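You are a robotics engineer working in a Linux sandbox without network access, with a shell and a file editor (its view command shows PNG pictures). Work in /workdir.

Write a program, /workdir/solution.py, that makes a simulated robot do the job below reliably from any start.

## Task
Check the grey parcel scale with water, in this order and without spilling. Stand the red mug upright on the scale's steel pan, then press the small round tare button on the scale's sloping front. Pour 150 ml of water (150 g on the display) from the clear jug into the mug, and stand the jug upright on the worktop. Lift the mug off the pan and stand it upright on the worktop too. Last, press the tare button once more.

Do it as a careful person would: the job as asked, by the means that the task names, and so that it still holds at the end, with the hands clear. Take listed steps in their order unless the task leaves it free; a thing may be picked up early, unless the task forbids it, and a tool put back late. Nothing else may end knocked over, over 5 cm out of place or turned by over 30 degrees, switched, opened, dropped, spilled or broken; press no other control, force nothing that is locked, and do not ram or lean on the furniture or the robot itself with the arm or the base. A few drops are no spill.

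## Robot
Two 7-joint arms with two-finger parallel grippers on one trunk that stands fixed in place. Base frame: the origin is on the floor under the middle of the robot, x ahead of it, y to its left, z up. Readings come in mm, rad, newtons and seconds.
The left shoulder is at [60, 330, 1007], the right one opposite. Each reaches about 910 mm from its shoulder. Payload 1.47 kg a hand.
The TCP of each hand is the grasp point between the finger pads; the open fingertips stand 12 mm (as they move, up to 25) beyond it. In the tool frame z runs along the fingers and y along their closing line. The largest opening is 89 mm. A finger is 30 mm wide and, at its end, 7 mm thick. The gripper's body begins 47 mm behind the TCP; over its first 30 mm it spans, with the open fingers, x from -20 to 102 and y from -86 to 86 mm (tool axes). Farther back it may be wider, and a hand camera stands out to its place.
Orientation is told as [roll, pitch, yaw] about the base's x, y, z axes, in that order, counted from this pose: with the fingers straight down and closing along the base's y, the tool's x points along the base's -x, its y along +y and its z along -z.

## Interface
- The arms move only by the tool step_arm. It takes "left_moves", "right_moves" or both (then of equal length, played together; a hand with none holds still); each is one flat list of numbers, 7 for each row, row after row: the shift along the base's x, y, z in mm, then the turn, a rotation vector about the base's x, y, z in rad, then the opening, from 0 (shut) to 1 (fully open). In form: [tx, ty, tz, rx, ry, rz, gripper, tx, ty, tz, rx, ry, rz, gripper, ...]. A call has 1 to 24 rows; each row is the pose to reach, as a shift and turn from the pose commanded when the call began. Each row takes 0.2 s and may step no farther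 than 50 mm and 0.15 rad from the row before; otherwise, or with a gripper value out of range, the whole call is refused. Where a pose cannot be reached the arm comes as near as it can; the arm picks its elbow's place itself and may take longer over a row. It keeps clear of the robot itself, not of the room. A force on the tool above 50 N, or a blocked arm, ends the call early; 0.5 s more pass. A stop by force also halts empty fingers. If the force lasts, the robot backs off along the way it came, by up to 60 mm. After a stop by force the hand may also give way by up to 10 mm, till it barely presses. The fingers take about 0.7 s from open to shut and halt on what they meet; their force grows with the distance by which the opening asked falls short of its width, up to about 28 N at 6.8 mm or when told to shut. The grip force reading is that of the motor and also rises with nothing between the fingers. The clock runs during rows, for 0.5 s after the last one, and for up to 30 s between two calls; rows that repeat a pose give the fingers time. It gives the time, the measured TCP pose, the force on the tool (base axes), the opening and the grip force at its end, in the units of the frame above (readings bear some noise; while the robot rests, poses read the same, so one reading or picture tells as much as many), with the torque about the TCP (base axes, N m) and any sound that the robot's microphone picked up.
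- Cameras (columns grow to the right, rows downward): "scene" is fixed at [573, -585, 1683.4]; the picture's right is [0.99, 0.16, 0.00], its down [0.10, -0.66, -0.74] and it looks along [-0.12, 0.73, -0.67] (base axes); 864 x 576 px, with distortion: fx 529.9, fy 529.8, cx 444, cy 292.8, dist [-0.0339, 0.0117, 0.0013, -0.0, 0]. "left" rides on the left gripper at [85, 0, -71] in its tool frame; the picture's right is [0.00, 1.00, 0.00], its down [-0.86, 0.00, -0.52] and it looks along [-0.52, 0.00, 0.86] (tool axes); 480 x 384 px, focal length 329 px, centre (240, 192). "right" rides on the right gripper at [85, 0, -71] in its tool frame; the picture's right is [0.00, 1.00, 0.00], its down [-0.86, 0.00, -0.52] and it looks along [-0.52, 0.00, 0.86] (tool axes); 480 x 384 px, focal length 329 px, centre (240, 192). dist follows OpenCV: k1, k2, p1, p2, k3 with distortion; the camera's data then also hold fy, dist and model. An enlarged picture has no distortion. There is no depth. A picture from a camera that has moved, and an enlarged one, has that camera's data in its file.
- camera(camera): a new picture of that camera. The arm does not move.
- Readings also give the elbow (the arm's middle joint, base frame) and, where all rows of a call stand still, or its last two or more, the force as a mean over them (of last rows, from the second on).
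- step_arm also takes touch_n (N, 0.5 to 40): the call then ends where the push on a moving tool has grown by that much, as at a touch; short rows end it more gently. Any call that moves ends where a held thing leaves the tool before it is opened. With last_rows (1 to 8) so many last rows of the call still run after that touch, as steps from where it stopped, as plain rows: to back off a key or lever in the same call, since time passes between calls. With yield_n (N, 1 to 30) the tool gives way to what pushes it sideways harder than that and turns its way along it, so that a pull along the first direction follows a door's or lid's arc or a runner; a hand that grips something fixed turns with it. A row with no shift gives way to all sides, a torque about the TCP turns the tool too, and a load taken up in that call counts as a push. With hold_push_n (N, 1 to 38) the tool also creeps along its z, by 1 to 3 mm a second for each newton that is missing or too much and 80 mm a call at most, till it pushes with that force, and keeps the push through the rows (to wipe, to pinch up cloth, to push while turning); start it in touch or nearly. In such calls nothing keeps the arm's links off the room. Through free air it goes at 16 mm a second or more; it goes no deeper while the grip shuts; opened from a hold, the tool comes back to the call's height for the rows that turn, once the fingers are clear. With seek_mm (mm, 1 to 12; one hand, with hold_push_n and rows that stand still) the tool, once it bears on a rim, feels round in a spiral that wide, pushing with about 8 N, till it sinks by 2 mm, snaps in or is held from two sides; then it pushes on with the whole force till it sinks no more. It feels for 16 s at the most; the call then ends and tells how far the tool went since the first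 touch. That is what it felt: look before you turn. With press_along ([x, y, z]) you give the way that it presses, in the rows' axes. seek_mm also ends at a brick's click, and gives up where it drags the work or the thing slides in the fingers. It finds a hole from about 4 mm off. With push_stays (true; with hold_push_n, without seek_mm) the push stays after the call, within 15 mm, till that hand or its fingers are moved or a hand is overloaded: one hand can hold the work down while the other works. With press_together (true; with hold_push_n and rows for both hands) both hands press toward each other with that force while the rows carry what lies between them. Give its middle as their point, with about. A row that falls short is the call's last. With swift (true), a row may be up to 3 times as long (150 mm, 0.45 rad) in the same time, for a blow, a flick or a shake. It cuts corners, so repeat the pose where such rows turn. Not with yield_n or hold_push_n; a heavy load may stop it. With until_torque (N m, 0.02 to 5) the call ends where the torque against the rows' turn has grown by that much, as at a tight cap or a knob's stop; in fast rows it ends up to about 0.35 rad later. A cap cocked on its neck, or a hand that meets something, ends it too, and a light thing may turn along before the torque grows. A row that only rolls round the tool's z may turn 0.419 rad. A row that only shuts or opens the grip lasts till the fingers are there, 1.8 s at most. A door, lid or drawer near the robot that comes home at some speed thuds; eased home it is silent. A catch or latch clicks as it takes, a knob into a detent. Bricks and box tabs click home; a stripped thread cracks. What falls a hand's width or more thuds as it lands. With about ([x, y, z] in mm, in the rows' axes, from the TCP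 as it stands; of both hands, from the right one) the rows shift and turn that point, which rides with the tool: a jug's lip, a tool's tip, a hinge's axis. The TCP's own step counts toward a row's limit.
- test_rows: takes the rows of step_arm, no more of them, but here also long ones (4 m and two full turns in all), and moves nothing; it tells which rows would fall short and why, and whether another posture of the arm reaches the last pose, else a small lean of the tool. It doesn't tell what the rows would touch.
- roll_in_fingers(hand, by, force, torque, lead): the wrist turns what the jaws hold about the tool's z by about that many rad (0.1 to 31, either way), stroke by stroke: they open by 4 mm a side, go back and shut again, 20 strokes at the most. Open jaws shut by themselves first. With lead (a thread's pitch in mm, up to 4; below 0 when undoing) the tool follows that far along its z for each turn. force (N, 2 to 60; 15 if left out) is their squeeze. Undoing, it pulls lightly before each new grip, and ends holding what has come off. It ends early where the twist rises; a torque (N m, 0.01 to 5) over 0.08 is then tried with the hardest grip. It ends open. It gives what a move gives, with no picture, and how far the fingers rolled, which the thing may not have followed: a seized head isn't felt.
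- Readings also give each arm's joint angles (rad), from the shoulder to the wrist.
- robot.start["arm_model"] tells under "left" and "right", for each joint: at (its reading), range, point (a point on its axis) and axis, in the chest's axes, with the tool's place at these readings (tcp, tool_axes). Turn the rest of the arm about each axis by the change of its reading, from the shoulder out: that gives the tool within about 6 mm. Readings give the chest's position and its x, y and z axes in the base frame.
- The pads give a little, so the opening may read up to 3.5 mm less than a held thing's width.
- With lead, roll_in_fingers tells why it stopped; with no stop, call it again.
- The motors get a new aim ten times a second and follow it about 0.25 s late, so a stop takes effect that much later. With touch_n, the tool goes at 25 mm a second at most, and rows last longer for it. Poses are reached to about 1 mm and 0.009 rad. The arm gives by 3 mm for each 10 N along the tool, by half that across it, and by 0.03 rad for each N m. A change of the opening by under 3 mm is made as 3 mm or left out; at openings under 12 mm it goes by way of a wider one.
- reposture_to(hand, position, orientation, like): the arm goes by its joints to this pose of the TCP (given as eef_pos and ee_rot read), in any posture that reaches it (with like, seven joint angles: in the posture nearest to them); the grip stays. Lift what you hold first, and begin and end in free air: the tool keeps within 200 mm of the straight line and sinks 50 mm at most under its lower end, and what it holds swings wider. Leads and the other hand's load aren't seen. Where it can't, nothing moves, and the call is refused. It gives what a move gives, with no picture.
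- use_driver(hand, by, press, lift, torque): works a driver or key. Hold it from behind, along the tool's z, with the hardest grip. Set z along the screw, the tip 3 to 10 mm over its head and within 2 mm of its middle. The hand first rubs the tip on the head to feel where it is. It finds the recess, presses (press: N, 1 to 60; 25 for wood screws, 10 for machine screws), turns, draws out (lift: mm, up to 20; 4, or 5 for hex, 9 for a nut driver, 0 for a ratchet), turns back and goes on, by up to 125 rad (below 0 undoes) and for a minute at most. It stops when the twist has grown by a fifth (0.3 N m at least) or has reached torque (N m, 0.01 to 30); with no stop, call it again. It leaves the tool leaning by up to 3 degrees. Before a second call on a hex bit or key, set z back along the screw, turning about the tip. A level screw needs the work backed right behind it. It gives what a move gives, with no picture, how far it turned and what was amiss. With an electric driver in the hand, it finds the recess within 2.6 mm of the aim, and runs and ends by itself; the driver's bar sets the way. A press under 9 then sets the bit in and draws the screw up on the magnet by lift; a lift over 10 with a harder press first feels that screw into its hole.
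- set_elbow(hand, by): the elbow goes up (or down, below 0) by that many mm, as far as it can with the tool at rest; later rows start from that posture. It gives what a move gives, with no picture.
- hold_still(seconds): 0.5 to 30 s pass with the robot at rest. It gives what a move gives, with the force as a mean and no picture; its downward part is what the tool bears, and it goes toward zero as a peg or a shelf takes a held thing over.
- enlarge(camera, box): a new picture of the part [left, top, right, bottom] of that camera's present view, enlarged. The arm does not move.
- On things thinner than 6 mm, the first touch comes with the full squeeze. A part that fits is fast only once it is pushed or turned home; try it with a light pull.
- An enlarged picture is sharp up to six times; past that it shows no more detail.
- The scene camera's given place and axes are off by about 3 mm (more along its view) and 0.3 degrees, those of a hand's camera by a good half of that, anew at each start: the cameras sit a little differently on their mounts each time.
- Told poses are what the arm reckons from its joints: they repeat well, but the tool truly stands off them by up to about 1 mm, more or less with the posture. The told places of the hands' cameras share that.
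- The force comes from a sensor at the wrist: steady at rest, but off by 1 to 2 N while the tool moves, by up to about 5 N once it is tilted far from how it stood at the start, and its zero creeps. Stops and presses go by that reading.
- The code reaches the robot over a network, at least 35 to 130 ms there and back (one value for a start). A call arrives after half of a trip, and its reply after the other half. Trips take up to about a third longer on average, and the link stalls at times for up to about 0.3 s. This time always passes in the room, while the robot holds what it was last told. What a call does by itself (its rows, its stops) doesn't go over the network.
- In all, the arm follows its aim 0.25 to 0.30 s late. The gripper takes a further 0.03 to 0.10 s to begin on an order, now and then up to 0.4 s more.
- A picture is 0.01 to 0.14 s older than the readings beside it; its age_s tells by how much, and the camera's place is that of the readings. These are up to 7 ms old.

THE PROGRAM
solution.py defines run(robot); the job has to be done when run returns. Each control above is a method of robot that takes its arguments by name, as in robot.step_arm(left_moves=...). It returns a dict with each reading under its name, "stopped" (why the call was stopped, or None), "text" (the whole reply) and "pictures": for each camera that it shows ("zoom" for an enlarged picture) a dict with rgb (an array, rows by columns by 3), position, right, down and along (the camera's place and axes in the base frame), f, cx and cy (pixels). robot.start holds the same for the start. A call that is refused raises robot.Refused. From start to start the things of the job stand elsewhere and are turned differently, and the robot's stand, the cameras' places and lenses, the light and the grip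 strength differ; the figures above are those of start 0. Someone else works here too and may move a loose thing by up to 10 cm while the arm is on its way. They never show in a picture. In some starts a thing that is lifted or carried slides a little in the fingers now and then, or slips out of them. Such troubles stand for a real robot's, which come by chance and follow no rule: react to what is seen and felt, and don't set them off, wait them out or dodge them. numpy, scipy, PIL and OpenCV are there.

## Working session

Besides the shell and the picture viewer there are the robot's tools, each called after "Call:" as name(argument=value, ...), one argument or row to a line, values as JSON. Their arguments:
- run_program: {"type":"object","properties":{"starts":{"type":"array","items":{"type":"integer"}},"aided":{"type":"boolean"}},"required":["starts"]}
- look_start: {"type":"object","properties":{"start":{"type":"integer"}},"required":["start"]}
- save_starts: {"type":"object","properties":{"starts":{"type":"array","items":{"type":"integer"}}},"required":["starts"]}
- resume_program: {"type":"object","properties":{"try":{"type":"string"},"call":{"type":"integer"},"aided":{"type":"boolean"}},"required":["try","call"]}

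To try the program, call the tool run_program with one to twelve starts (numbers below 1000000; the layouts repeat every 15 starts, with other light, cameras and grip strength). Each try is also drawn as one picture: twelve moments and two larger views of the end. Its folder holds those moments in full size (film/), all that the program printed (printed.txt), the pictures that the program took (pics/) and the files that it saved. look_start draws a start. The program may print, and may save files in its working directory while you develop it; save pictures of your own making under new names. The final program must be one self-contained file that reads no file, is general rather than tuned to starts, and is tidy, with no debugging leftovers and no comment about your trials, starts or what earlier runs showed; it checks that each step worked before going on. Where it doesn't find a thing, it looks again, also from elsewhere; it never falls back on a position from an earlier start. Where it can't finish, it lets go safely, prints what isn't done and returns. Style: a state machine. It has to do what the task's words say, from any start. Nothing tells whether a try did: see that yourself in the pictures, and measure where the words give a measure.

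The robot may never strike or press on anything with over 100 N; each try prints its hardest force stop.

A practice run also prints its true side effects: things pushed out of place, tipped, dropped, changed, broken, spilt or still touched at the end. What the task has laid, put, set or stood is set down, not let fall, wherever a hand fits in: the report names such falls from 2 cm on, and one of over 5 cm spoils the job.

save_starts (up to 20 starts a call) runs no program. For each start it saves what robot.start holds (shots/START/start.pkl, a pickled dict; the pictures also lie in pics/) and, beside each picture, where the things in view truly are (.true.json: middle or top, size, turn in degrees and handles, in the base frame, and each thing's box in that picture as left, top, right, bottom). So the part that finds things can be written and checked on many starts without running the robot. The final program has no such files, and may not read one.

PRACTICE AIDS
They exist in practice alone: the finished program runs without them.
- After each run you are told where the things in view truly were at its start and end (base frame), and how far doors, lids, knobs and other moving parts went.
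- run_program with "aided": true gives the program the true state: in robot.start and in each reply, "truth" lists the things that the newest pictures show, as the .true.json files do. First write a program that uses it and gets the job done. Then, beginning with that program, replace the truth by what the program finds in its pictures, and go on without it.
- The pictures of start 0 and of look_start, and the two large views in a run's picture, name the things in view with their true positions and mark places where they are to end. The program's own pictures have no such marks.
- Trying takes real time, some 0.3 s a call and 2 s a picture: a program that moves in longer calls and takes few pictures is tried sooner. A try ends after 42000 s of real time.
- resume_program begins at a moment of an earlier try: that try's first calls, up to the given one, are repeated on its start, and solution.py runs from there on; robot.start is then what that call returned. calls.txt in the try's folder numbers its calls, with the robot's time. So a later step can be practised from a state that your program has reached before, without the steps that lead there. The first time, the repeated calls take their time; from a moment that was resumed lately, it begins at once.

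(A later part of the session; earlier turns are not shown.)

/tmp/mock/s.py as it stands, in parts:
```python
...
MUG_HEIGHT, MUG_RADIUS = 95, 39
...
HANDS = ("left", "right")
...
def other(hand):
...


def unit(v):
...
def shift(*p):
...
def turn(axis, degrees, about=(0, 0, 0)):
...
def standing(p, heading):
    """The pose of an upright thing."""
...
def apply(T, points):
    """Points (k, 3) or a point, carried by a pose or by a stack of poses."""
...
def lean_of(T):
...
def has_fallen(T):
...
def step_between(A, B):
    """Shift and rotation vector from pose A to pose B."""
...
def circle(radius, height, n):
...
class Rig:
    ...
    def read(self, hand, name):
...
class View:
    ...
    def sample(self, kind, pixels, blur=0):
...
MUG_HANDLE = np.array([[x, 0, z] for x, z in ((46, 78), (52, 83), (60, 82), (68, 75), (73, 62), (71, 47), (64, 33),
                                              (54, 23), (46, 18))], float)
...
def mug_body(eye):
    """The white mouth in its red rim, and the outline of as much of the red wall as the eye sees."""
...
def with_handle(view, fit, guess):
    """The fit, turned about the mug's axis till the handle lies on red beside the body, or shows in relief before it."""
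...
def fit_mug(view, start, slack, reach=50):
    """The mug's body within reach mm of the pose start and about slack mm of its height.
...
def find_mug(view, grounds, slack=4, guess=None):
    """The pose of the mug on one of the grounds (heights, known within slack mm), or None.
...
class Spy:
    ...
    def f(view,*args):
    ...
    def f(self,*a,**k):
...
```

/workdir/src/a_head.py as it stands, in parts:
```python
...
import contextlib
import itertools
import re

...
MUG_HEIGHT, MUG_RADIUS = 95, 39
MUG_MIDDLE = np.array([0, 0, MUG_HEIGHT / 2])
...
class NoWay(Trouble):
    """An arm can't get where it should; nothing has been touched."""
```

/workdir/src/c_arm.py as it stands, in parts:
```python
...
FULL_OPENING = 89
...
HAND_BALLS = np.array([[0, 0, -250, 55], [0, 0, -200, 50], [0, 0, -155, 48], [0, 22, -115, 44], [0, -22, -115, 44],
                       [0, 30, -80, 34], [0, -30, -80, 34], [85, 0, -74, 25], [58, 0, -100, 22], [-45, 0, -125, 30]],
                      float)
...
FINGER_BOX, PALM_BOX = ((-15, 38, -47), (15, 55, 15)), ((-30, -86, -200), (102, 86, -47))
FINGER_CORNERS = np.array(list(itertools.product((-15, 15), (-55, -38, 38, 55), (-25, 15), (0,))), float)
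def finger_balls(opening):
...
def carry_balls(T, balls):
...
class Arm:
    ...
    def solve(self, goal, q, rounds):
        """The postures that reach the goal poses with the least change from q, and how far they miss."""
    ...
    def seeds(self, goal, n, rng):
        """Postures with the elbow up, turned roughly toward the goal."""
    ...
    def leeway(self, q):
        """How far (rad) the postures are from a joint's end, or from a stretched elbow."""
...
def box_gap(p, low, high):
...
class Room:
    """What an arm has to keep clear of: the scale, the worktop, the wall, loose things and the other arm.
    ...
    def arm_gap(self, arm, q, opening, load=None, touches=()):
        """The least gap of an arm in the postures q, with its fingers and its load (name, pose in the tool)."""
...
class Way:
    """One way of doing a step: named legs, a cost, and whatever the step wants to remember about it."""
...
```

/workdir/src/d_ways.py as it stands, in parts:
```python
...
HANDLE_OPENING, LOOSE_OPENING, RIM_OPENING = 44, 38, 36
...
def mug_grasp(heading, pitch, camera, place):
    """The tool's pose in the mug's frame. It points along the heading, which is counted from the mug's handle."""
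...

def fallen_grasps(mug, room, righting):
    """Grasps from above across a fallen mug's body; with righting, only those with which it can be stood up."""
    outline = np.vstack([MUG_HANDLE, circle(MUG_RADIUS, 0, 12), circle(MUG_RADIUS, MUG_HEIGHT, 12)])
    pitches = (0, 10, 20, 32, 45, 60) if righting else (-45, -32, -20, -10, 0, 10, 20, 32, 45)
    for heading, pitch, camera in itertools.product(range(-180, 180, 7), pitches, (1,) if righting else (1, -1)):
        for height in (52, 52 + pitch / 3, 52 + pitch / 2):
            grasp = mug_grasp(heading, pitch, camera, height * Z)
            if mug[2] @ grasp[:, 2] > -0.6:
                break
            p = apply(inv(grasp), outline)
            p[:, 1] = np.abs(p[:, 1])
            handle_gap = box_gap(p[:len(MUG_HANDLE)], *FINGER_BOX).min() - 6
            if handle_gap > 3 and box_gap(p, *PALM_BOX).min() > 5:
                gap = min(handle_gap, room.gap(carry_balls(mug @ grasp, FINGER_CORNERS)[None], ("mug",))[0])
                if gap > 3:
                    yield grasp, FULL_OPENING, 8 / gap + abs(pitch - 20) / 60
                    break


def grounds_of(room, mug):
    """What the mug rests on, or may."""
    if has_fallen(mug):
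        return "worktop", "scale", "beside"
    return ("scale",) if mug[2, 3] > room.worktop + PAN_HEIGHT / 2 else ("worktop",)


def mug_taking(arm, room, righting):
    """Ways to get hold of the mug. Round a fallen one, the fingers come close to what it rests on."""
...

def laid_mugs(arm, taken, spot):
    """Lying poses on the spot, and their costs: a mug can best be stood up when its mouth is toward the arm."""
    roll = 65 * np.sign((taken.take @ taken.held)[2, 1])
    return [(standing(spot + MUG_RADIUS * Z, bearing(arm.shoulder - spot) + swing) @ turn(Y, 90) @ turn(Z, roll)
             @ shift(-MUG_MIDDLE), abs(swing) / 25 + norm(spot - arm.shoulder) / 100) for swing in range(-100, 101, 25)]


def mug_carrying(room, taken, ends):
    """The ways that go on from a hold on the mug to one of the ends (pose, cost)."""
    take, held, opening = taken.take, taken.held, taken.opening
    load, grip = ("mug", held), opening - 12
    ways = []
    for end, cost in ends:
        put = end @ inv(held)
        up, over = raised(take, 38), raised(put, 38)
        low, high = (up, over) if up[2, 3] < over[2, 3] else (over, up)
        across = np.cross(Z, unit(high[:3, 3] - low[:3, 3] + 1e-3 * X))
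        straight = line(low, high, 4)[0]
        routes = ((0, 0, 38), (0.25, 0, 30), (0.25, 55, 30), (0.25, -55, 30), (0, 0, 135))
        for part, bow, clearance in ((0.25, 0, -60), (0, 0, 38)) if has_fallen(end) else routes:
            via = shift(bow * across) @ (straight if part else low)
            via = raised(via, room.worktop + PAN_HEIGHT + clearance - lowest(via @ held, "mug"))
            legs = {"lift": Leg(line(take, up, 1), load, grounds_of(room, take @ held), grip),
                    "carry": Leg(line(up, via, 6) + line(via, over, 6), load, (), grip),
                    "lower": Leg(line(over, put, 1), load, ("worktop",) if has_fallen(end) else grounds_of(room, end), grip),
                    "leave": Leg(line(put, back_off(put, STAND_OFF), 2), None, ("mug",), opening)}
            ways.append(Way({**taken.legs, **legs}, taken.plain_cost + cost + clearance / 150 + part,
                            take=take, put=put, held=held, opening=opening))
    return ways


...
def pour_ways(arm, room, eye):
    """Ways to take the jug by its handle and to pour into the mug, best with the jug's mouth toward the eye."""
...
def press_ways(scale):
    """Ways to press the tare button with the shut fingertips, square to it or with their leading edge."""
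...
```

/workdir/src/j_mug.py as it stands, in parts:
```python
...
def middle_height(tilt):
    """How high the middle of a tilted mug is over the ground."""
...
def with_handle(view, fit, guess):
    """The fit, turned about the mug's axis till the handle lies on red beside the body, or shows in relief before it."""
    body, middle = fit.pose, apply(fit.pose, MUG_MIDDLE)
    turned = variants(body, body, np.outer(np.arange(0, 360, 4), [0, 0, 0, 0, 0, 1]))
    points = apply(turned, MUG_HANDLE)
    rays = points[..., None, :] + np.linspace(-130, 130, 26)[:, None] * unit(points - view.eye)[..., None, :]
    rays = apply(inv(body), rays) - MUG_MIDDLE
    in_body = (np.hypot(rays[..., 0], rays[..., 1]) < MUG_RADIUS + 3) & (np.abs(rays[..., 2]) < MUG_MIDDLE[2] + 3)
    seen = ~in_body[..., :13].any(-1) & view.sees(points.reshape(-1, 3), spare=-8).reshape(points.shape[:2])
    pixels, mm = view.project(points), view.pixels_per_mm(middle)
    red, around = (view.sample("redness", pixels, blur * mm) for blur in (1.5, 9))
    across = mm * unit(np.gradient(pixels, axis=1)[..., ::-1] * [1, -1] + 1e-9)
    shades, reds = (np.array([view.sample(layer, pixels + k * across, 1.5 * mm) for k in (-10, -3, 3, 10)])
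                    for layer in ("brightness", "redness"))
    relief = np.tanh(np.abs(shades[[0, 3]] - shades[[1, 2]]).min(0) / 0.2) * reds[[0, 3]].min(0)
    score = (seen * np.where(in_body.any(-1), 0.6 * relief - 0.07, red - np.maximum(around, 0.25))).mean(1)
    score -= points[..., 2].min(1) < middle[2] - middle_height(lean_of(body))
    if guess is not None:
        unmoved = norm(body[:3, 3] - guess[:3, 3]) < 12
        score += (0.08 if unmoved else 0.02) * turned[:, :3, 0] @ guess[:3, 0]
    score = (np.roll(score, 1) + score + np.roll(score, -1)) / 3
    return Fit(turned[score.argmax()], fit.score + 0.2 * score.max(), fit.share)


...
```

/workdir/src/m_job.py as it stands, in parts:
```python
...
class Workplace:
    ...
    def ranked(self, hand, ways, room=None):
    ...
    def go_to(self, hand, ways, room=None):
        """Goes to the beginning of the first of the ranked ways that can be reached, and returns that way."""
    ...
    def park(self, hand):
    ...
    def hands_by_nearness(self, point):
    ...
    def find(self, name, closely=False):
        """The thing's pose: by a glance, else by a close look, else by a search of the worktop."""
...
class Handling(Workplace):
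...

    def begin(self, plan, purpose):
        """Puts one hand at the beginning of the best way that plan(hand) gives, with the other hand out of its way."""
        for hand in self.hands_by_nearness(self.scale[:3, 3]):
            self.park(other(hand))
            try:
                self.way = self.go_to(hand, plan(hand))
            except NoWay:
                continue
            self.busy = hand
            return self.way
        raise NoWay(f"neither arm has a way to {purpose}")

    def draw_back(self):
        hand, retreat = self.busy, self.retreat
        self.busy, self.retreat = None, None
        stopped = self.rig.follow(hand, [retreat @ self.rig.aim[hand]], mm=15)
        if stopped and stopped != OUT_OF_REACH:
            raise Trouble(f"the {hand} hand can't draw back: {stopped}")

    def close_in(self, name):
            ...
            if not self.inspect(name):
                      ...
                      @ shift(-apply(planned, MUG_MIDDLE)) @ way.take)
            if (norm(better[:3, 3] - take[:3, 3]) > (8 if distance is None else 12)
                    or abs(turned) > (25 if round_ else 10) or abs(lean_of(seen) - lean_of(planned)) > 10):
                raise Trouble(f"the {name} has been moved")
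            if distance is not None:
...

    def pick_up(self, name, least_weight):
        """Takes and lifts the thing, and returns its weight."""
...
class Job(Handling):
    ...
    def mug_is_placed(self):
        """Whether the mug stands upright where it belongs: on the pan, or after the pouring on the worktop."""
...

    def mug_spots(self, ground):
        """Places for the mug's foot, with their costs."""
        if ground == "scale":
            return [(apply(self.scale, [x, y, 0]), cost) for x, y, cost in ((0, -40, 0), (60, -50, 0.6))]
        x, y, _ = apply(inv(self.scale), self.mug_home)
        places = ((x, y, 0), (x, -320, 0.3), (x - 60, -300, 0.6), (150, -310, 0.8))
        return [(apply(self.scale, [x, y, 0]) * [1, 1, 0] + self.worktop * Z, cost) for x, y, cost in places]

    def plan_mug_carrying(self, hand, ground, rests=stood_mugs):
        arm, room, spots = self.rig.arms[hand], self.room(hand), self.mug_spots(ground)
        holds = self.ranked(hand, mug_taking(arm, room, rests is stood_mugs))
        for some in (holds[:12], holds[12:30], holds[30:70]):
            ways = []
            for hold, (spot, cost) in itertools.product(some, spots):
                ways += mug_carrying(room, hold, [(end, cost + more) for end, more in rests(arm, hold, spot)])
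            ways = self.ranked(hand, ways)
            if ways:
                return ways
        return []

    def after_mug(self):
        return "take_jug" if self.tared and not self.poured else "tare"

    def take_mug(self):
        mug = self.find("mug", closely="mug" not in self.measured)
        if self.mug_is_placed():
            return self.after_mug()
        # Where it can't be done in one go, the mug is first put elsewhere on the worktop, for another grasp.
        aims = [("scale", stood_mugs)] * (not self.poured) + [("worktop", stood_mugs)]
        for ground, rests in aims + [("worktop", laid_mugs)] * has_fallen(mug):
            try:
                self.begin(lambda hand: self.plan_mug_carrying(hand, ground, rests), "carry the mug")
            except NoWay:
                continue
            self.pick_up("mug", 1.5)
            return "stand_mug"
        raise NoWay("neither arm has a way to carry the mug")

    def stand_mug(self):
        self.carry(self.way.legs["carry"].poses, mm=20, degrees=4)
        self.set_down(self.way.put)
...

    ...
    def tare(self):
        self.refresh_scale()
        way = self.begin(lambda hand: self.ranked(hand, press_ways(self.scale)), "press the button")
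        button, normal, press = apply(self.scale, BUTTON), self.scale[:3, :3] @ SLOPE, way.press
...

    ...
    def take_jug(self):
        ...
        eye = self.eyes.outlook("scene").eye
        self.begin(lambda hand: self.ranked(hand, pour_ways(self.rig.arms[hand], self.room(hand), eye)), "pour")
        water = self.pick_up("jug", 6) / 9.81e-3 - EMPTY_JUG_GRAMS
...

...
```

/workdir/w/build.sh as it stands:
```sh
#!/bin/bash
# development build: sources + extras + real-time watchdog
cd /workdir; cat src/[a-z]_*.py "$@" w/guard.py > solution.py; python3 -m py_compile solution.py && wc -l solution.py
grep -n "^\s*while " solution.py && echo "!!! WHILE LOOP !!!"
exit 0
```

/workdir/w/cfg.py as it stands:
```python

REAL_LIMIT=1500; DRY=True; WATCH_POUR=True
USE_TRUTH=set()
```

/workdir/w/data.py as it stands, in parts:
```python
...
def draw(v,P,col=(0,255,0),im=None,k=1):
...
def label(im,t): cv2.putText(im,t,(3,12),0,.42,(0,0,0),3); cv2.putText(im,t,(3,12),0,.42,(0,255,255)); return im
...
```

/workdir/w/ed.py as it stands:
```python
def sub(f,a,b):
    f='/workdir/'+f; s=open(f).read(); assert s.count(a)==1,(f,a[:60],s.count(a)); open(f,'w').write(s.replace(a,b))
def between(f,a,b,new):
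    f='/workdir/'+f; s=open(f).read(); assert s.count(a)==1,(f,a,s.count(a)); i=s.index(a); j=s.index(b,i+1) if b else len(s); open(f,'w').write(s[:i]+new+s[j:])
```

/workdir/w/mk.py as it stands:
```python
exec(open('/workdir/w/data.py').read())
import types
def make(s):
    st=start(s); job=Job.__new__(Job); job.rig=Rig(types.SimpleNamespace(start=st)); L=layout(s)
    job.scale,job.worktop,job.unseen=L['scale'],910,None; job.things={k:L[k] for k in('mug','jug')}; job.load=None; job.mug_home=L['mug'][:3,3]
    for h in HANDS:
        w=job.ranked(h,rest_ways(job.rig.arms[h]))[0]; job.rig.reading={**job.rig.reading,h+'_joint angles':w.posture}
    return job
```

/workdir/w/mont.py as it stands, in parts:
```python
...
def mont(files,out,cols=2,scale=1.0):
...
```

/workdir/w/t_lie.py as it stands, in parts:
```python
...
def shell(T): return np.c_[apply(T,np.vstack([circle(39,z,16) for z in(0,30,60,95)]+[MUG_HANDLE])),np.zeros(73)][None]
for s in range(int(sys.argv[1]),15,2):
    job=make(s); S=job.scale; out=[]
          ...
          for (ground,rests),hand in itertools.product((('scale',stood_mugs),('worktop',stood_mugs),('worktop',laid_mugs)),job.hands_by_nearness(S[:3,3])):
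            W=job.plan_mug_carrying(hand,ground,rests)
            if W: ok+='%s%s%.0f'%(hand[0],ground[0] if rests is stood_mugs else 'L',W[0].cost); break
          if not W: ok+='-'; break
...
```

```bash
cd /workdir && python3 - <<'E'
exec(open('w/ed.py').read())
between('src/d_ways.py','def laid_mugs','def mug_carrying','''def laid_mugs(arm, taken, spot):
    """Lying poses on the spot, with the handle down on the same side as now, and their costs."""
    lying = turn(Y, 90) @ turn(Z, 65 * np.sign((taken.take @ taken.held)[2, 1])) @ shift(-MUG_MIDDLE)
    return [(standing(spot + MUG_RADIUS * Z, azimuth) @ lying, 0) for azimuth in range(0, 360, 30)]


''')
between('src/m_job.py','    def mug_spots','    def stand_mug','''    def mug_spots(self, ground):
        """Places for the mug's foot, with their costs."""
        if ground == "scale":
            return [(apply(self.scale, [x, y, 0]), cost) for x, y, cost in ((0, -40, 0), (60, -50, 0.6))]
        x, y, _ = apply(inv(self.scale), self.mug_home)
        places = ((x, y, 0), (x, -320, 0.3), (x - 60, -300, 0.6), (150, -310, 0.8), (200, -370, 1.2))
        return [(apply(self.scale, [x, y, 0]) * [1, 1, 0] + self.worktop * Z, cost) for x, y, cost in places]

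    def plan_mug_carrying(self, hand, ground, rests=stood_mugs, tried=(0, 12, 30, 70)):
        """Ways to take the mug and to rest it on the ground. The holds are tried in batches, the best first."""
        arm, room, spots = self.rig.arms[hand], self.room(hand), self.mug_spots(ground)
        holds = self.ranked(hand, mug_taking(arm, room, righting=rests is stood_mugs))
        for first, last in zip(tried, tried[1:]):
            ways = []
            for hold, (spot, cost) in itertools.product(holds[first:last], spots):
                ways += mug_carrying(room, hold, [(end, cost + more) for end, more in rests(arm, hold, spot)])
            ways = self.ranked(hand, ways)
            if ways:
                return ways
        return []

    def plan_mug_turning(self, hand):
        """Ways to lay a fallen mug down elsewhere, so that it can be stood up from there."""
        self.park(hand)
        fallen, ways = self.things["mug"], self.plan_mug_carrying(hand, "worktop", laid_mugs)
        ends = list({(way.put @ way.held).round().astype(int).tobytes(): way for way in ways[::-1]}.values())
        try:
            for way in sorted(ends, key=lambda way: way.cost)[:30]:
                self.things["mug"] = way.put @ way.held
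                if any(self.plan_mug_carrying(either, "worktop", tried=(0, 3)) for either in HANDS):
                    return [way]
        finally:
            self.things["mug"] = fallen
        return []

    def after_mug(self):
        return "take_jug" if self.tared and not self.poured else "tare"

    def take_mug(self):
        mug = self.find("mug", closely="mug" not in self.measured)
        if self.mug_is_placed():
            return self.after_mug()
        # Where it can't be done in one go, the mug is first put elsewhere on the worktop, for another grasp.
        grounds = ("worktop",) if self.poured else ("scale", "worktop")
        plans = [functools.partial(self.plan_mug_carrying, ground=ground) for ground in grounds]
        self.begin(plans + [self.plan_mug_turning] * has_fallen(mug), "carry the mug")
        self.pick_up("mug", 1.5)
        return "stand_mug"

''')
between('src/m_job.py','    def begin(','    def draw_back','''    def begin(self, plans, purpose):
        """Puts one hand at the beginning of the best way that the first workable plan(hand) gives."""
        for plan, hand in itertools.product(plans, self.hands_by_nearness(self.scale[:3, 3])):
            self.park(other(hand))
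            try:
                self.way = self.go_to(hand, plan(hand))
            except NoWay:
                continue
            self.busy = hand
            return self.way
        raise NoWay(f"neither arm has a way to {purpose}")

''')
sub('src/m_job.py','''self.begin(lambda hand: self.ranked(hand, press_ways(self.scale)), "press the button")''','''self.begin([lambda hand: self.ranked(hand, press_ways(self.scale))], "press the button")''')
sub('src/m_job.py','''self.begin(lambda hand: self.ranked(hand, pour_ways(self.rig.arms[hand], self.room(hand), eye)), "pour")''','''self.begin([lambda hand: self.ranked(hand, pour_ways(self.rig.arms[hand], self.room(hand), eye))], "pour")''')
sub('src/a_head.py','import itertools\n','import functools\nimport itertools\n')
sub('w/t_lie.py','''            W=job.plan_mug_carrying(hand,ground,rests)
''','''            job.parked=set(HANDS); W=job.plan_mug_carrying(hand,ground) if rests is stood_mugs else job.plan_mug_turning(hand)
''')
sub('w/t_lie.py','range(int(sys.argv[1]),15,2)','eval(sys.argv[2])')
E
export OMP_NUM_THREADS=1; (timeout 570 python3 w/t_lie.py 0 "(0,2,14,6)" > /tmp/l0.txt 2>&1 &); timeout 570 python3 w/t_lie.py 1 "(1,3,5,13)"; sleep 20; cat /tmp/l0.txt
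```

```text
1 flat:-(169,-395,154) 3s flat:-(150,-377,-140) 1s flat:lL4ls4 13s flat:-(163,-380,-124) 3s pan:ls5 1s lean:-(127,-246,35) 1s lean:-(138,-237,58) 1s
3 flat:rw4 15s flat:rL2rw5 16s flat:rw5 5s flat:rL3rw4 43s pan:ls4 0s lean:-(156,-238,70) 26s lean:ls4 2s
5 flat:ls5 2s flat:ls7 1s flat:ls5 1s flat:lL3ls6 47s pan:-(36,-46,129) 2s lean:lL4ls5 26s lean:ls7 1s
13 flat:ls4 1s flat:rw5 10s flat:rL2ls7 37s flat:rL3rw4 46s pan:ls6 1s lean:-(162,-224,37) 1s lean:-(95,-234,129) 7s
0 flat:ls3 3s flat:ls3 2s flat:ls5 4s flat:ls5 2s pan:ls6 2s lean:-(142,-254,47) 1s lean:lL5ls3 44s
2 flat:rw4 17s flat:lw8 8s flat:rw4 8s flat:ls6 0s pan:lL6rw4 23s lean:-(180,-230,101) 1s lean:lw5 6s
14 flat:rL2rs6 21s flat:-(161,-298,-110) 1s flat:rs6 3s flat:-(182,-287,-103) 2s pan:ls4 1s lean:rL5rs7 19s lean:-(164,-227,49) 1s
6 flat:ls5 1s flat:rs7 2s flat:rs6 4s flat:ls5 1s pan:lL4ls4 12s lean:-(84,-252,38) 1s lean:ls5 1s
```

```bash
cd /workdir && python3 - <<'E'
exec(open('w/ed.py').read())
between('src/d_ways.py','def fallen_grasps','def grounds_of','''def fallen_grasps(mug, room, righting):
    """Grasps from above on a fallen mug's body or handle; with righting, only those with which it can be stood up."""
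    def room_gap(grasp):
        return room.gap(carry_balls(mug @ grasp, FINGER_CORNERS)[None], ("mug",))[0]

    outline = np.vstack([MUG_HANDLE, circle(MUG_RADIUS, 0, 12), circle(MUG_RADIUS, MUG_HEIGHT, 12)])
    pitches = (0, 10, 20, 32, 45, 60) if righting else (-45, -32, -20, -10, 0, 10, 20, 32, 45)
    for pitch, camera in itertools.product(pitches, (1,) if righting else (1, -1)):
        grasp = mug_grasp(180, pitch, camera, (67, 0, 62))
        if mug[2] @ grasp[:, 2] < -0.3 and room_gap(grasp) > 3:
            yield grasp, HANDLE_OPENING, 2.5
        for heading in range(-180, 180, 7):
            for height in (52, 52 + pitch / 3, 52 + pitch / 2):
                grasp = mug_grasp(heading, pitch, camera, height * Z)
                p = apply(inv(grasp), outline)
                p[:, 1] = np.abs(p[:, 1])
                handle_gap = box_gap(p[:len(MUG_HANDLE)], *FINGER_BOX).min() - 6
                if mug[2] @ grasp[:, 2] < -0.6 and handle_gap > 3 and box_gap(p, *PALM_BOX).min() > 5:
                    gap = min(handle_gap, room_gap(grasp))
                    if gap > 3:
                        yield grasp, FULL_OPENING, 8 / gap + abs(pitch - 20) / 60
                        break


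''')
sub('src/m_job.py','''            if (norm(better[:3, 3] - take[:3, 3]) > (8 if distance is None else 12)
                    or abs(turned) > (25 if round_ else 10) or abs(lean_of(seen) - lean_of(planned)) > 10):
''','''            if (norm(better[:3, 3] - take[:3, 3]) > (8 if distance is None else 12)
                    or np.degrees(norm(step_between(planned, seen)[1])) > (25 if round_ else 11)):
''')
E
export OMP_NUM_THREADS=1; timeout 300 python3 w/t_lie.py 1 "(1,)"; w/build.sh w/cfg.py w/shadow.py w/resume_head.py w/e8.py
```

```text
1 flat:-(169,-395,154) 4s flat:-(150,-377,-140) 2s flat:lL4ls4 13s flat:-(163,-380,-124) 4s pan:ls5 1s lean:-(127,-246,35) 1s lean:-(138,-237,58) 2s
2110 solution.py
```

Call:
resume_program(
  try="023_start8",
  call=39,
  aided=true,
)

```text
start 8: the program ran to its end; ended at 100 s after 11 calls; force stops 0; side effects: red mug tipped; picture: runs/025_start8/film.png
truly, at the start (base frame, mm): mug middle [590.0, -65.0, 957.0], turned -154.0 degrees; parcel scale pan top [675.0, 293.0, 1015.0], turned -45.0 degrees; parcel scale tare button middle [602.0, 135.0, 974.0], slid to -0.0 (shut 0.0, open 2.0); water jug middle [399.0, -8.0, 1015.0], turned 112.0 degrees; short worktop top [714.0, 49.0, 910.0], turned 45.0 degrees; parcel scale middle [661.0, 279.0, 1120.0], turned -45.0 degrees
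truly, at the end (base frame, mm): mug middle [639.0, 6.0, 978.0], turned -151.0 degrees; parcel scale pan top [675.0, 293.0, 1015.0], turned -45.0 degrees; parcel scale tare button middle [602.0, 135.0, 974.0], slid to -0.0 (shut 0.0, open 2.0); water jug middle [399.0, -8.0, 1015.0], turned 112.0 degrees
truly, parts that move: parcel scale tare button slides from 0 (shut) to 2 (open) mm: -0 at the start, -0 to -0 on the way, -0 at the end
[  72.8|   4] == take_mug
[  81.2|  23]    look_from right cpu 1
[  81.2|  25]   v1 find_mug right [624.7 -14.3 935.1] -144 LYING ERR [-30.9 -29.6   4.4] 49.0 deg 2.1s
take_mug neither arm has a way to carry the mug
[  87.2|  40] == take_mug
[  87.2|  44]   v2 find_mug scene [624.2 -13.3 938.3] -139 LYING ERR [-31.4 -28.5   7.6] 50.5 deg 0.3s
take_mug neither arm has a way to carry the mug
[  87.2|  46] == take_mug
[  87.2|  50]   v3 find_mug scene [624.7 -14.9 936.6] -139 LYING ERR [-30.9 -30.1   5.9] 49.9 deg 0.3s
take_mug neither arm has a way to carry the mug
[  87.2|  52] == take_mug
[  87.2|  56]   v4 find_mug scene [624.6 -14.8 935.9] -139 LYING ERR [-31.  -30.    5.2] 49.7 deg 0.3s
take_mug neither arm has a way to carry the mug
[  87.2|  58] == take_mug
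[  87.2|  63]   v5 find_mug scene [624.6 -14.8 935.4] -139 LYING ERR [-31.  -30.    4.7] 49.8 deg 0.3s
take_mug neither arm has a way to carry the mug
[  87.2|  64] == take_mug
[  87.2|  69]   v6 find_mug scene [624.5 -14.  934.3] -139 LYING ERR [-31.1 -29.2   3.6] 50.3 deg 0.3s
take_mug neither arm has a way to carry the mug
[  87.2|  70] == take_mug
[  87.2|  75]   v7 find_mug scene [624.8 -14.5 935.2] -139 LYING ERR [-30.9 -29.7   4.5] 50.2 deg 0.3s
take_mug neither arm has a way to carry the mug
[  87.2|  77] == take_mug
[  87.2|  81]   v8 find_mug scene [624.8 -14.3 935. ] -139 LYING ERR [-30.8 -29.5   4.3] 50.1 deg 0.3s
take_mug neither arm has a way to carry the mug
```

Call:
resume_program(
  try="019_start11",
  call=32,
  aided=true,
)

```text
start 11: the program ran to its end; ended at 144 s after 46 calls; force stops 0; side effects: none; picture: runs/026_start11/film.png
truly, at the start (base frame, mm): mug middle [398.0, -80.0, 957.0], turned 0.0 degrees; parcel scale pan top [715.0, 108.0, 1015.0], turned -90.0 degrees; parcel scale tare button middle [551.0, 48.0, 974.0], slid to -0.0 (shut 0.0, open 2.0); water jug middle [333.0, 139.0, 1015.0], turned -148.0 degrees; short worktop top [590.0, -70.0, 910.0], turned 0.0 degrees; parcel scale middle [695.0, 108.0, 1120.0], turned -90.0 degrees
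truly, at the end (base frame, mm): mug middle [692.0, 106.0, 1062.0], turned -12.0 degrees; parcel scale pan top [715.0, 108.0, 1015.0], turned -90.0 degrees; parcel scale tare button middle [551.0, 48.0, 974.0], slid to -0.0 (shut 0.0, open 2.0); water jug middle [333.0, 139.0, 1015.0], turned -148.0 degrees; parcel scale middle [695.0, 108.0, 1120.0], turned -90.0 degrees; parcel middle [745.0, -200.0, 955.0], turned -90.0 degrees
truly, parts that move: parcel scale tare button slides from 0 (shut) to 2 (open) mm: -0 at the start, -0 to -0 on the way, -0 at the end
[  54.8|  74] == take_mug
[  62.5|  91]    look_from right cpu 1
[  62.5|  94]   v1 find_mug right [ 365.6 -156.7  951.2] 33 LYING ERR [43.  23.3 57.5] 132.0 deg 2.2s
[  74.2| 127]   reposture right off by 1.38
[  77.3| 132]   reposture right off by 0.02
[  82.7| 139]    begin right cost 3.7 open 89 pitch 45 heading 0 q [ 0.1 -1.2 -0.1  2.8 -2.8 -0.9 -0.6] cpu 4
[  83.8| 141]   v2 find_mug right [ 363.4 -155.4  949.7] -145 LYING ERR [40.8 24.7 56. ] 92.6 deg 0.3s
[  83.8| 143]   v3 find_jug scene [355.1 156.2 911.8] -149 ERR [1.7 4.4 1.8] 0.6 deg 0.2s
take_mug the mug has been moved
[  83.8| 143] == take_mug
[  83.8| 144]   v4 find_mug right [ 362.8 -154.5  949.8] -145 LYING ERR [40.2 25.6 56.1] 92.4 deg 0.3s
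[ 102.0| 182]    begin left cost 3.4 open 89 pitch 76 heading 0 q [ 0.9  0.2  0.4  1.6 -0.3  1.2 -1.2] cpu 3
[ 103.1| 185]   v5 find_mug left [ 364.1 -157.7  947.4] -147 LYING ERR [41.5 22.3 53.7] 92.8 deg 0.3s
[ 103.1| 187]   v6 find_jug scene [355.4 156.7 913.4] -149 ERR [2.  5.  3.4] 1.3 deg 0.1s
[ 114.1| 209]    pick_up weight 3.1 width 77.0 cpu 1
[ 114.1| 209] == stand_mug
[ 137.6| 261]    release F [ 0.2 -0.5  2.7] unladen -0.1 z 1013.0
[ 144.2| 277]   v7 find_mug left [ 674.9  106.5 1014.8] -11 ERR [ 1.5 -3.5  0.1] 1.2 deg 0.3s
```

```bash
cd /workdir && cat > w/t_x.py <<'E'
exec(open('/workdir/w/mk.py').read())
ims=[]
for k in (1,2,5):
    d=sample(glob.glob(f'runs/026_start11/v{k:03d}*')[0]); v=d['views'][0]; r=find_mug(v,*d['args'])
    flip=r@turn(X,180,MUG_MIDDLE)
    print(k,[ '%.2f %.2f'%(f.score,with_handle(v,f,None).score) for f in (fit_mug(v,T,4,20) for T in (r,flip))],unit(apply(inv(r),v.eye)-MUG_MIDDLE)*10)
    ims.append(label(draw(v,apply(r,np.vstack([MUG_HANDLE]+[c.points for c in mug_body(apply(inv(r),v.eye))]))),str(k)))
mont(ims,'w/a.png',3)
job=make(8)
d=sample(glob.glob('runs/025_start8/v001*')[0]); mug=find_mug(d['views'][0],*d['args']); job.things['mug']=mug
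for hand in HANDS:
    arm,room=job.rig.arms[hand],job.room(hand)
    T=mug_taking(arm,room,True); print(hand,len(T),len(job.ranked(hand,[Way({'enter':w.legs['enter']}) for w in T])),len(job.ranked(hand,T)))
    for w in T:
        out={}
        for nm,B in(('hand',HAND_BALLS),('tips',finger_balls(w.opening))):
            b=carry_balls(w.take,B)[None]; names=['worktop','scale',*Room.BOXES,'mug','jug']
            out[nm]={n:int(room.gap(b,[m for m in names if m!=n])[0]) for n in names if room.gap(b,[m for m in names if m!=n])[0]<10}
        P=w.legs['enter'].poses[0]; q,miss=arm.solve(P,arm.seeds(P,100,np.random.default_rng(0)),30); q=q[miss<1]
        print('   ',w.opening,w.take[:3,2]*10,len(q) and (arm.leeway(q).max().round(2),room.arm_gap(arm,q,w.opening).max().round()),out['hand'] if hand=='left' else '')
E
python3 w/t_x.py
```

```text
1 ['0.71 0.72', '0.69 0.70'] [ 9.9  1.1 -0.4]
2 ['0.79 0.82', '0.20 0.23'] [-1.6  2.5  9.5]
5 ['0.75 0.76', '0.60 0.60'] [-4.5  6.5  6.1]
left 7 0 0
    89 [-1.   0.1 -9.9] 0 {'beside': 5}
    89 [-1.6  0.7 -9.8] 0 {'beside': 5}
    89 [-2.3  1.2 -9.7] 0 {'beside': 5}
    89 [-3.   1.6 -9.4] 0 {'beside': 0}
    89 [-2.8 -1.8 -9.4] 0 {'scale': 4, 'beside': -22}
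    89 [-3.2 -1.4 -9.4] 0 {'scale': 0, 'beside': -21}
    89 [-3.7 -1.  -9.2] 0 {'scale': -2, 'beside': -20}
right 7 0 0
    89 [-1.   0.1 -9.9] 0 
    89 [-1.6  0.7 -9.8] 0 
    89 [-2.3  1.2 -9.7] 0 
    89 [-3.   1.6 -9.4] 0 
    89 [-2.8 -1.8 -9.4] 0 
    89 [-3.2 -1.4 -9.4] 0 
    89 [-3.7 -1.  -9.2] 0 
```

View /workdir/w/a.png

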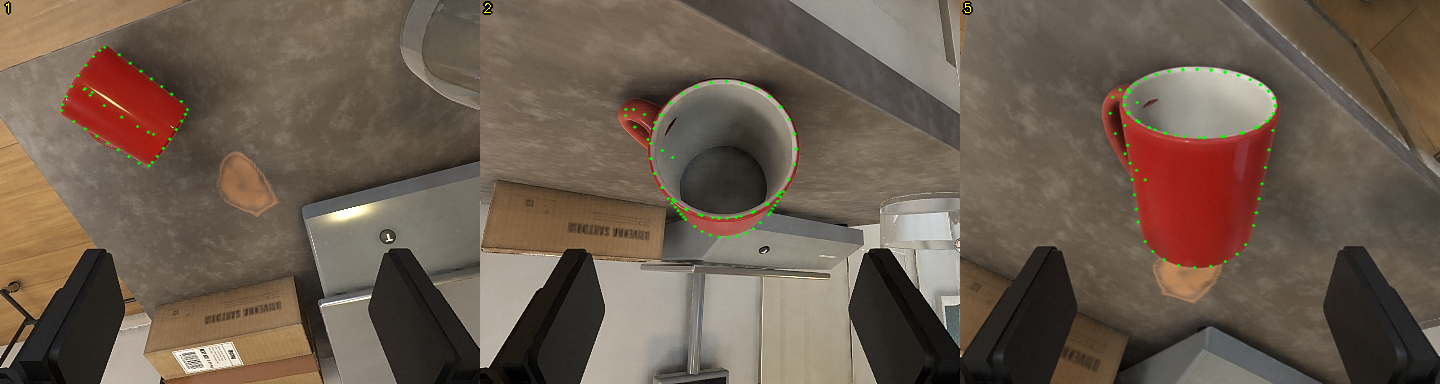

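```bash
cd /workdir && python3 - <<'E'
exec(open('w/ed.py').read())
sub('src/d_ways.py','mug_grasp(180, pitch, camera, (67, 0, 62))','mug_grasp(180, pitch, camera, (-67, 0, 62))')
sub('src/j_mug.py','''    score -= points[..., 2].min(1) < middle[2] - middle_height(lean_of(body))
''','''    # The handle can't be in the ground, and that of a lying mug rolls down to it.
    score -= points[..., 2].min(1) < middle[2] - middle_height(lean_of(body))
    score -= 0.15 * (lean_of(body) > 84) * np.abs(turned[:, 2, 0] + 0.42)
''')
E
export OMP_NUM_THREADS=1; timeout 300 python3 w/t_lie.py 1 "(1,)"; w/build.sh w/cfg.py w/shadow.py w/resume_head.py w/e8.py
```

```text
1 flat:-(169,-395,154) 4s flat:-(150,-377,-140) 2s flat:lL4ls4 13s flat:-(163,-380,-124) 4s pan:ls5 1s lean:ls4 1s lean:ls5 1s
2112 solution.py
```

Call:
resume_program(
  try="023_start8",
  call=39,
  aided=true,
)

```text
start 8: the program ran to its end; ended at 192 s after 72 calls; force stops 0; side effects: none; picture: runs/027_start8/film.png
truly, at the start (base frame, mm): mug middle [590.0, -65.0, 957.0], turned -154.0 degrees; parcel scale pan top [675.0, 293.0, 1015.0], turned -45.0 degrees; parcel scale tare button middle [602.0, 135.0, 974.0], slid to -0.0 (shut 0.0, open 2.0); water jug middle [399.0, -8.0, 1015.0], turned 112.0 degrees; short worktop top [714.0, 49.0, 910.0], turned 45.0 degrees; parcel scale middle [661.0, 279.0, 1120.0], turned -45.0 degrees
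truly, at the end (base frame, mm): mug middle [633.0, 266.0, 1062.0], turned -174.0 degrees; parcel scale pan top [675.0, 293.0, 1015.0], turned -45.0 degrees; parcel scale tare button middle [602.0, 135.0, 974.0], slid to -0.0 (shut 0.0, open 2.0); water jug middle [399.0, -8.0, 1015.0], turned 112.0 degrees; short worktop top [714.0, 49.0, 910.0], turned 45.0 degrees; parcel scale middle [661.0, 279.0, 1120.0], turned -45.0 degrees; parcel middle [914.0, 97.0, 955.0], turned -45.0 degrees
truly, parts that move: parcel scale tare button slides from 0 (shut) to 2 (open) mm: -0 at the start, -0 to -0 on the way, -0 at the end
[  72.8|   3] == take_mug
[  81.2|  19]    look_from right cpu 1
[  81.2|  21]   v1 find_mug right [624.5 -14.1 935.2] -144 LYING ERR [-31.1 -29.3   4.5] 49.0 deg 2.1s
[  96.0|  51]    begin left cost 6.7 open 44 pitch 68 heading 0 q [ 0.5  0.4  0.3  1.2 -0.5  1.4  1.4] cpu 4
[  97.1|  53]   v2 find_mug left [623.6 -11.7 931.3] -144 LYING ERR [-32.  -26.9   0.6] 49.0 deg 0.2s
[  97.1|  55]   v3 find_jug scene [410.1 -29.5 912. ] -248 ERR [2.1 0.7 2. ] 0.2 deg 0.2s
[ 107.9|  76]    pick_up weight 3.0 width 13.6 cpu 1
[ 107.9|  76] == stand_mug
[ 135.1| 145]    release F [1.2 0.2 1.6] unladen -0.0 z 906.0
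[ 141.5| 158]   v4 find_mug left [560.5 -32.1 909.3] -238 ERR [-1.6 -0.  -0.4] 0.2 deg 0.3s
[ 141.5| 158] == take_mug
[ 141.5| 159]   v5 find_mug left [560.7 -32.3 909.2] -234 ERR [-1.4 -0.2 -0.5] 4.2 deg 0.3s
[ 151.4| 182]    begin left cost 2.9 open 36 pitch 60 heading 0 q [ 1.3  0.2 -1.   1.7  0.6  1.  -1. ] cpu 5
[ 152.6| 185]   v6 find_mug left [560.7 -30.7 912.2] -226 ERR [-1.4  1.4  2.5] 12.2 deg 0.2s
[ 152.6| 187]   v7 find_jug scene [409.9 -29.4 911.5] -248 ERR [1.9 0.9 1.5] 0.5 deg 0.2s
[ 156.2| 194]   v8 find_mug left [561.4 -30.7 912.3] -242 ERR [-0.7  1.4  2.6] 3.8 deg 0.2s
[ 159.4| 202]   v9 find_mug scene [563.4 -29.3 908.2] -260 ERR [ 1.3  2.8 -1.5] 22.0 deg 0.3s
[ 163.9| 211]    pick_up weight 3.1 width 12.2 cpu 1
[ 163.9| 211] == stand_mug
[ 185.4| 260]    release F [1.1 1.2 1. ] unladen -0.2 z 1017.0
[ 191.6| 273]   v10 find_mug left [ 650.5  268.6 1016.6] -166 ERR [-1.3  0.6  1.9] 7.7 deg 0.2s
```

```bash
cd /workdir && printf '\nREAL_LIMIT=3600; DRY=False; WATCH_POUR=True\nUSE_TRUTH=set()\n' > w/cfg.py && w/build.sh w/cfg.py w/shadow.py && timeout 560 w/mockall.sh 4 7 9 10 12 8; grep "display" /tmp/mock/m4.txt | sed 's/\[ *\([0-9.]*\)|.*display [a-z]* \([0-9None]*\) tilt \([0-9.]*\).*/\1:\2@\3/' | tr '\n' ' ' | cut -c1-1200
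```

```text
2088 solution.py
4: rep 0 look rll | l1.4o89p60 l2.2o0p73 l1.4o44p14 l1.7o89p72 l2.2o0p73  | The display shows 150 g.;OK; 22 s, robot time 209;
7: rep 0 look lll | l1.9o89p72 l3.4o0p69 l1.7o44p14 l1.7o89p72 l3.4o0p69  | The display shows 150 g.;OK; 22 s, robot time 197;
9: rep 6 look rlllrl | l1.7o89p60 l1.7o0p67 l3.7o44p4 l2.3o89p72 l1.6o0p59  | The display shows 150 g.;OK; 24 s, robot time 237;
10: rep 5 look rrr | l1.4o89p60 l0.5o0p59 l3.3o44p32 l1.4o89p60 l0.4o0p59  | The display shows 150 g.;OK; 22 s, robot time 215;
12: rep 5 look rllNNNNNNN | l1.7o89p60 l0.4o0p59 l4.0o44p14 l1.8o89p45 l0.2o0p59  | The display shows 150 g.;OK; 21 s, robot time 213;
8: rep 3 look rrr | l2.0o89p72 l0.5o0p59 l3.3o44p32 l1.6o89p60 l0.5o0p59  | The display shows 150 g.;OK; 22 s, robot time 211;
[  66.1|   7]   v15 display scene 0  99.6:0@47.50 102.1:0@61.00 103.6:0@71.91 104.4:0@73.11 105.3:0@74.31 106.1:0@75.51 107.0:15@76.71 107.8:30@77.73 108.7:50@78.46 109.5:70@79.10 110.4:85@79.63 111.2:105@80.24 112.1:120@80.48 112.1:120@80.48 112.1:120@80.48 112.1:120@80.48 112.1:125@80.48 112.1:125@80.48 113.4:130@80.49 113.4:135@80.49 113.4:135@80.49 113.4:135@80.49 113.4:135@80.49 113.4:135@80.49 113.4:135@80.49 113.4:135@80.49 113.4:135@80.49 113.4:135@80.49 113.4:140@80.49 113.4:140@80.49 113.4:140@80.49 113.4:140@80.49 113.4:140@80.49 113.4:140@80.49 113.4:140@80.49 113.4:140@80.49 113.4:140@80.49 113.4:140@80.49 116.2:145@80.68 116.2:145@80.68 116.2:145@80.68 116.2:145@80.68 116.2:145@80.68 116.2:145@80.68 116.2:150@80.68 120.1:150@58.00 The display shows 150 g. [ 204.9|  22]   v86 display scene 0  
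```

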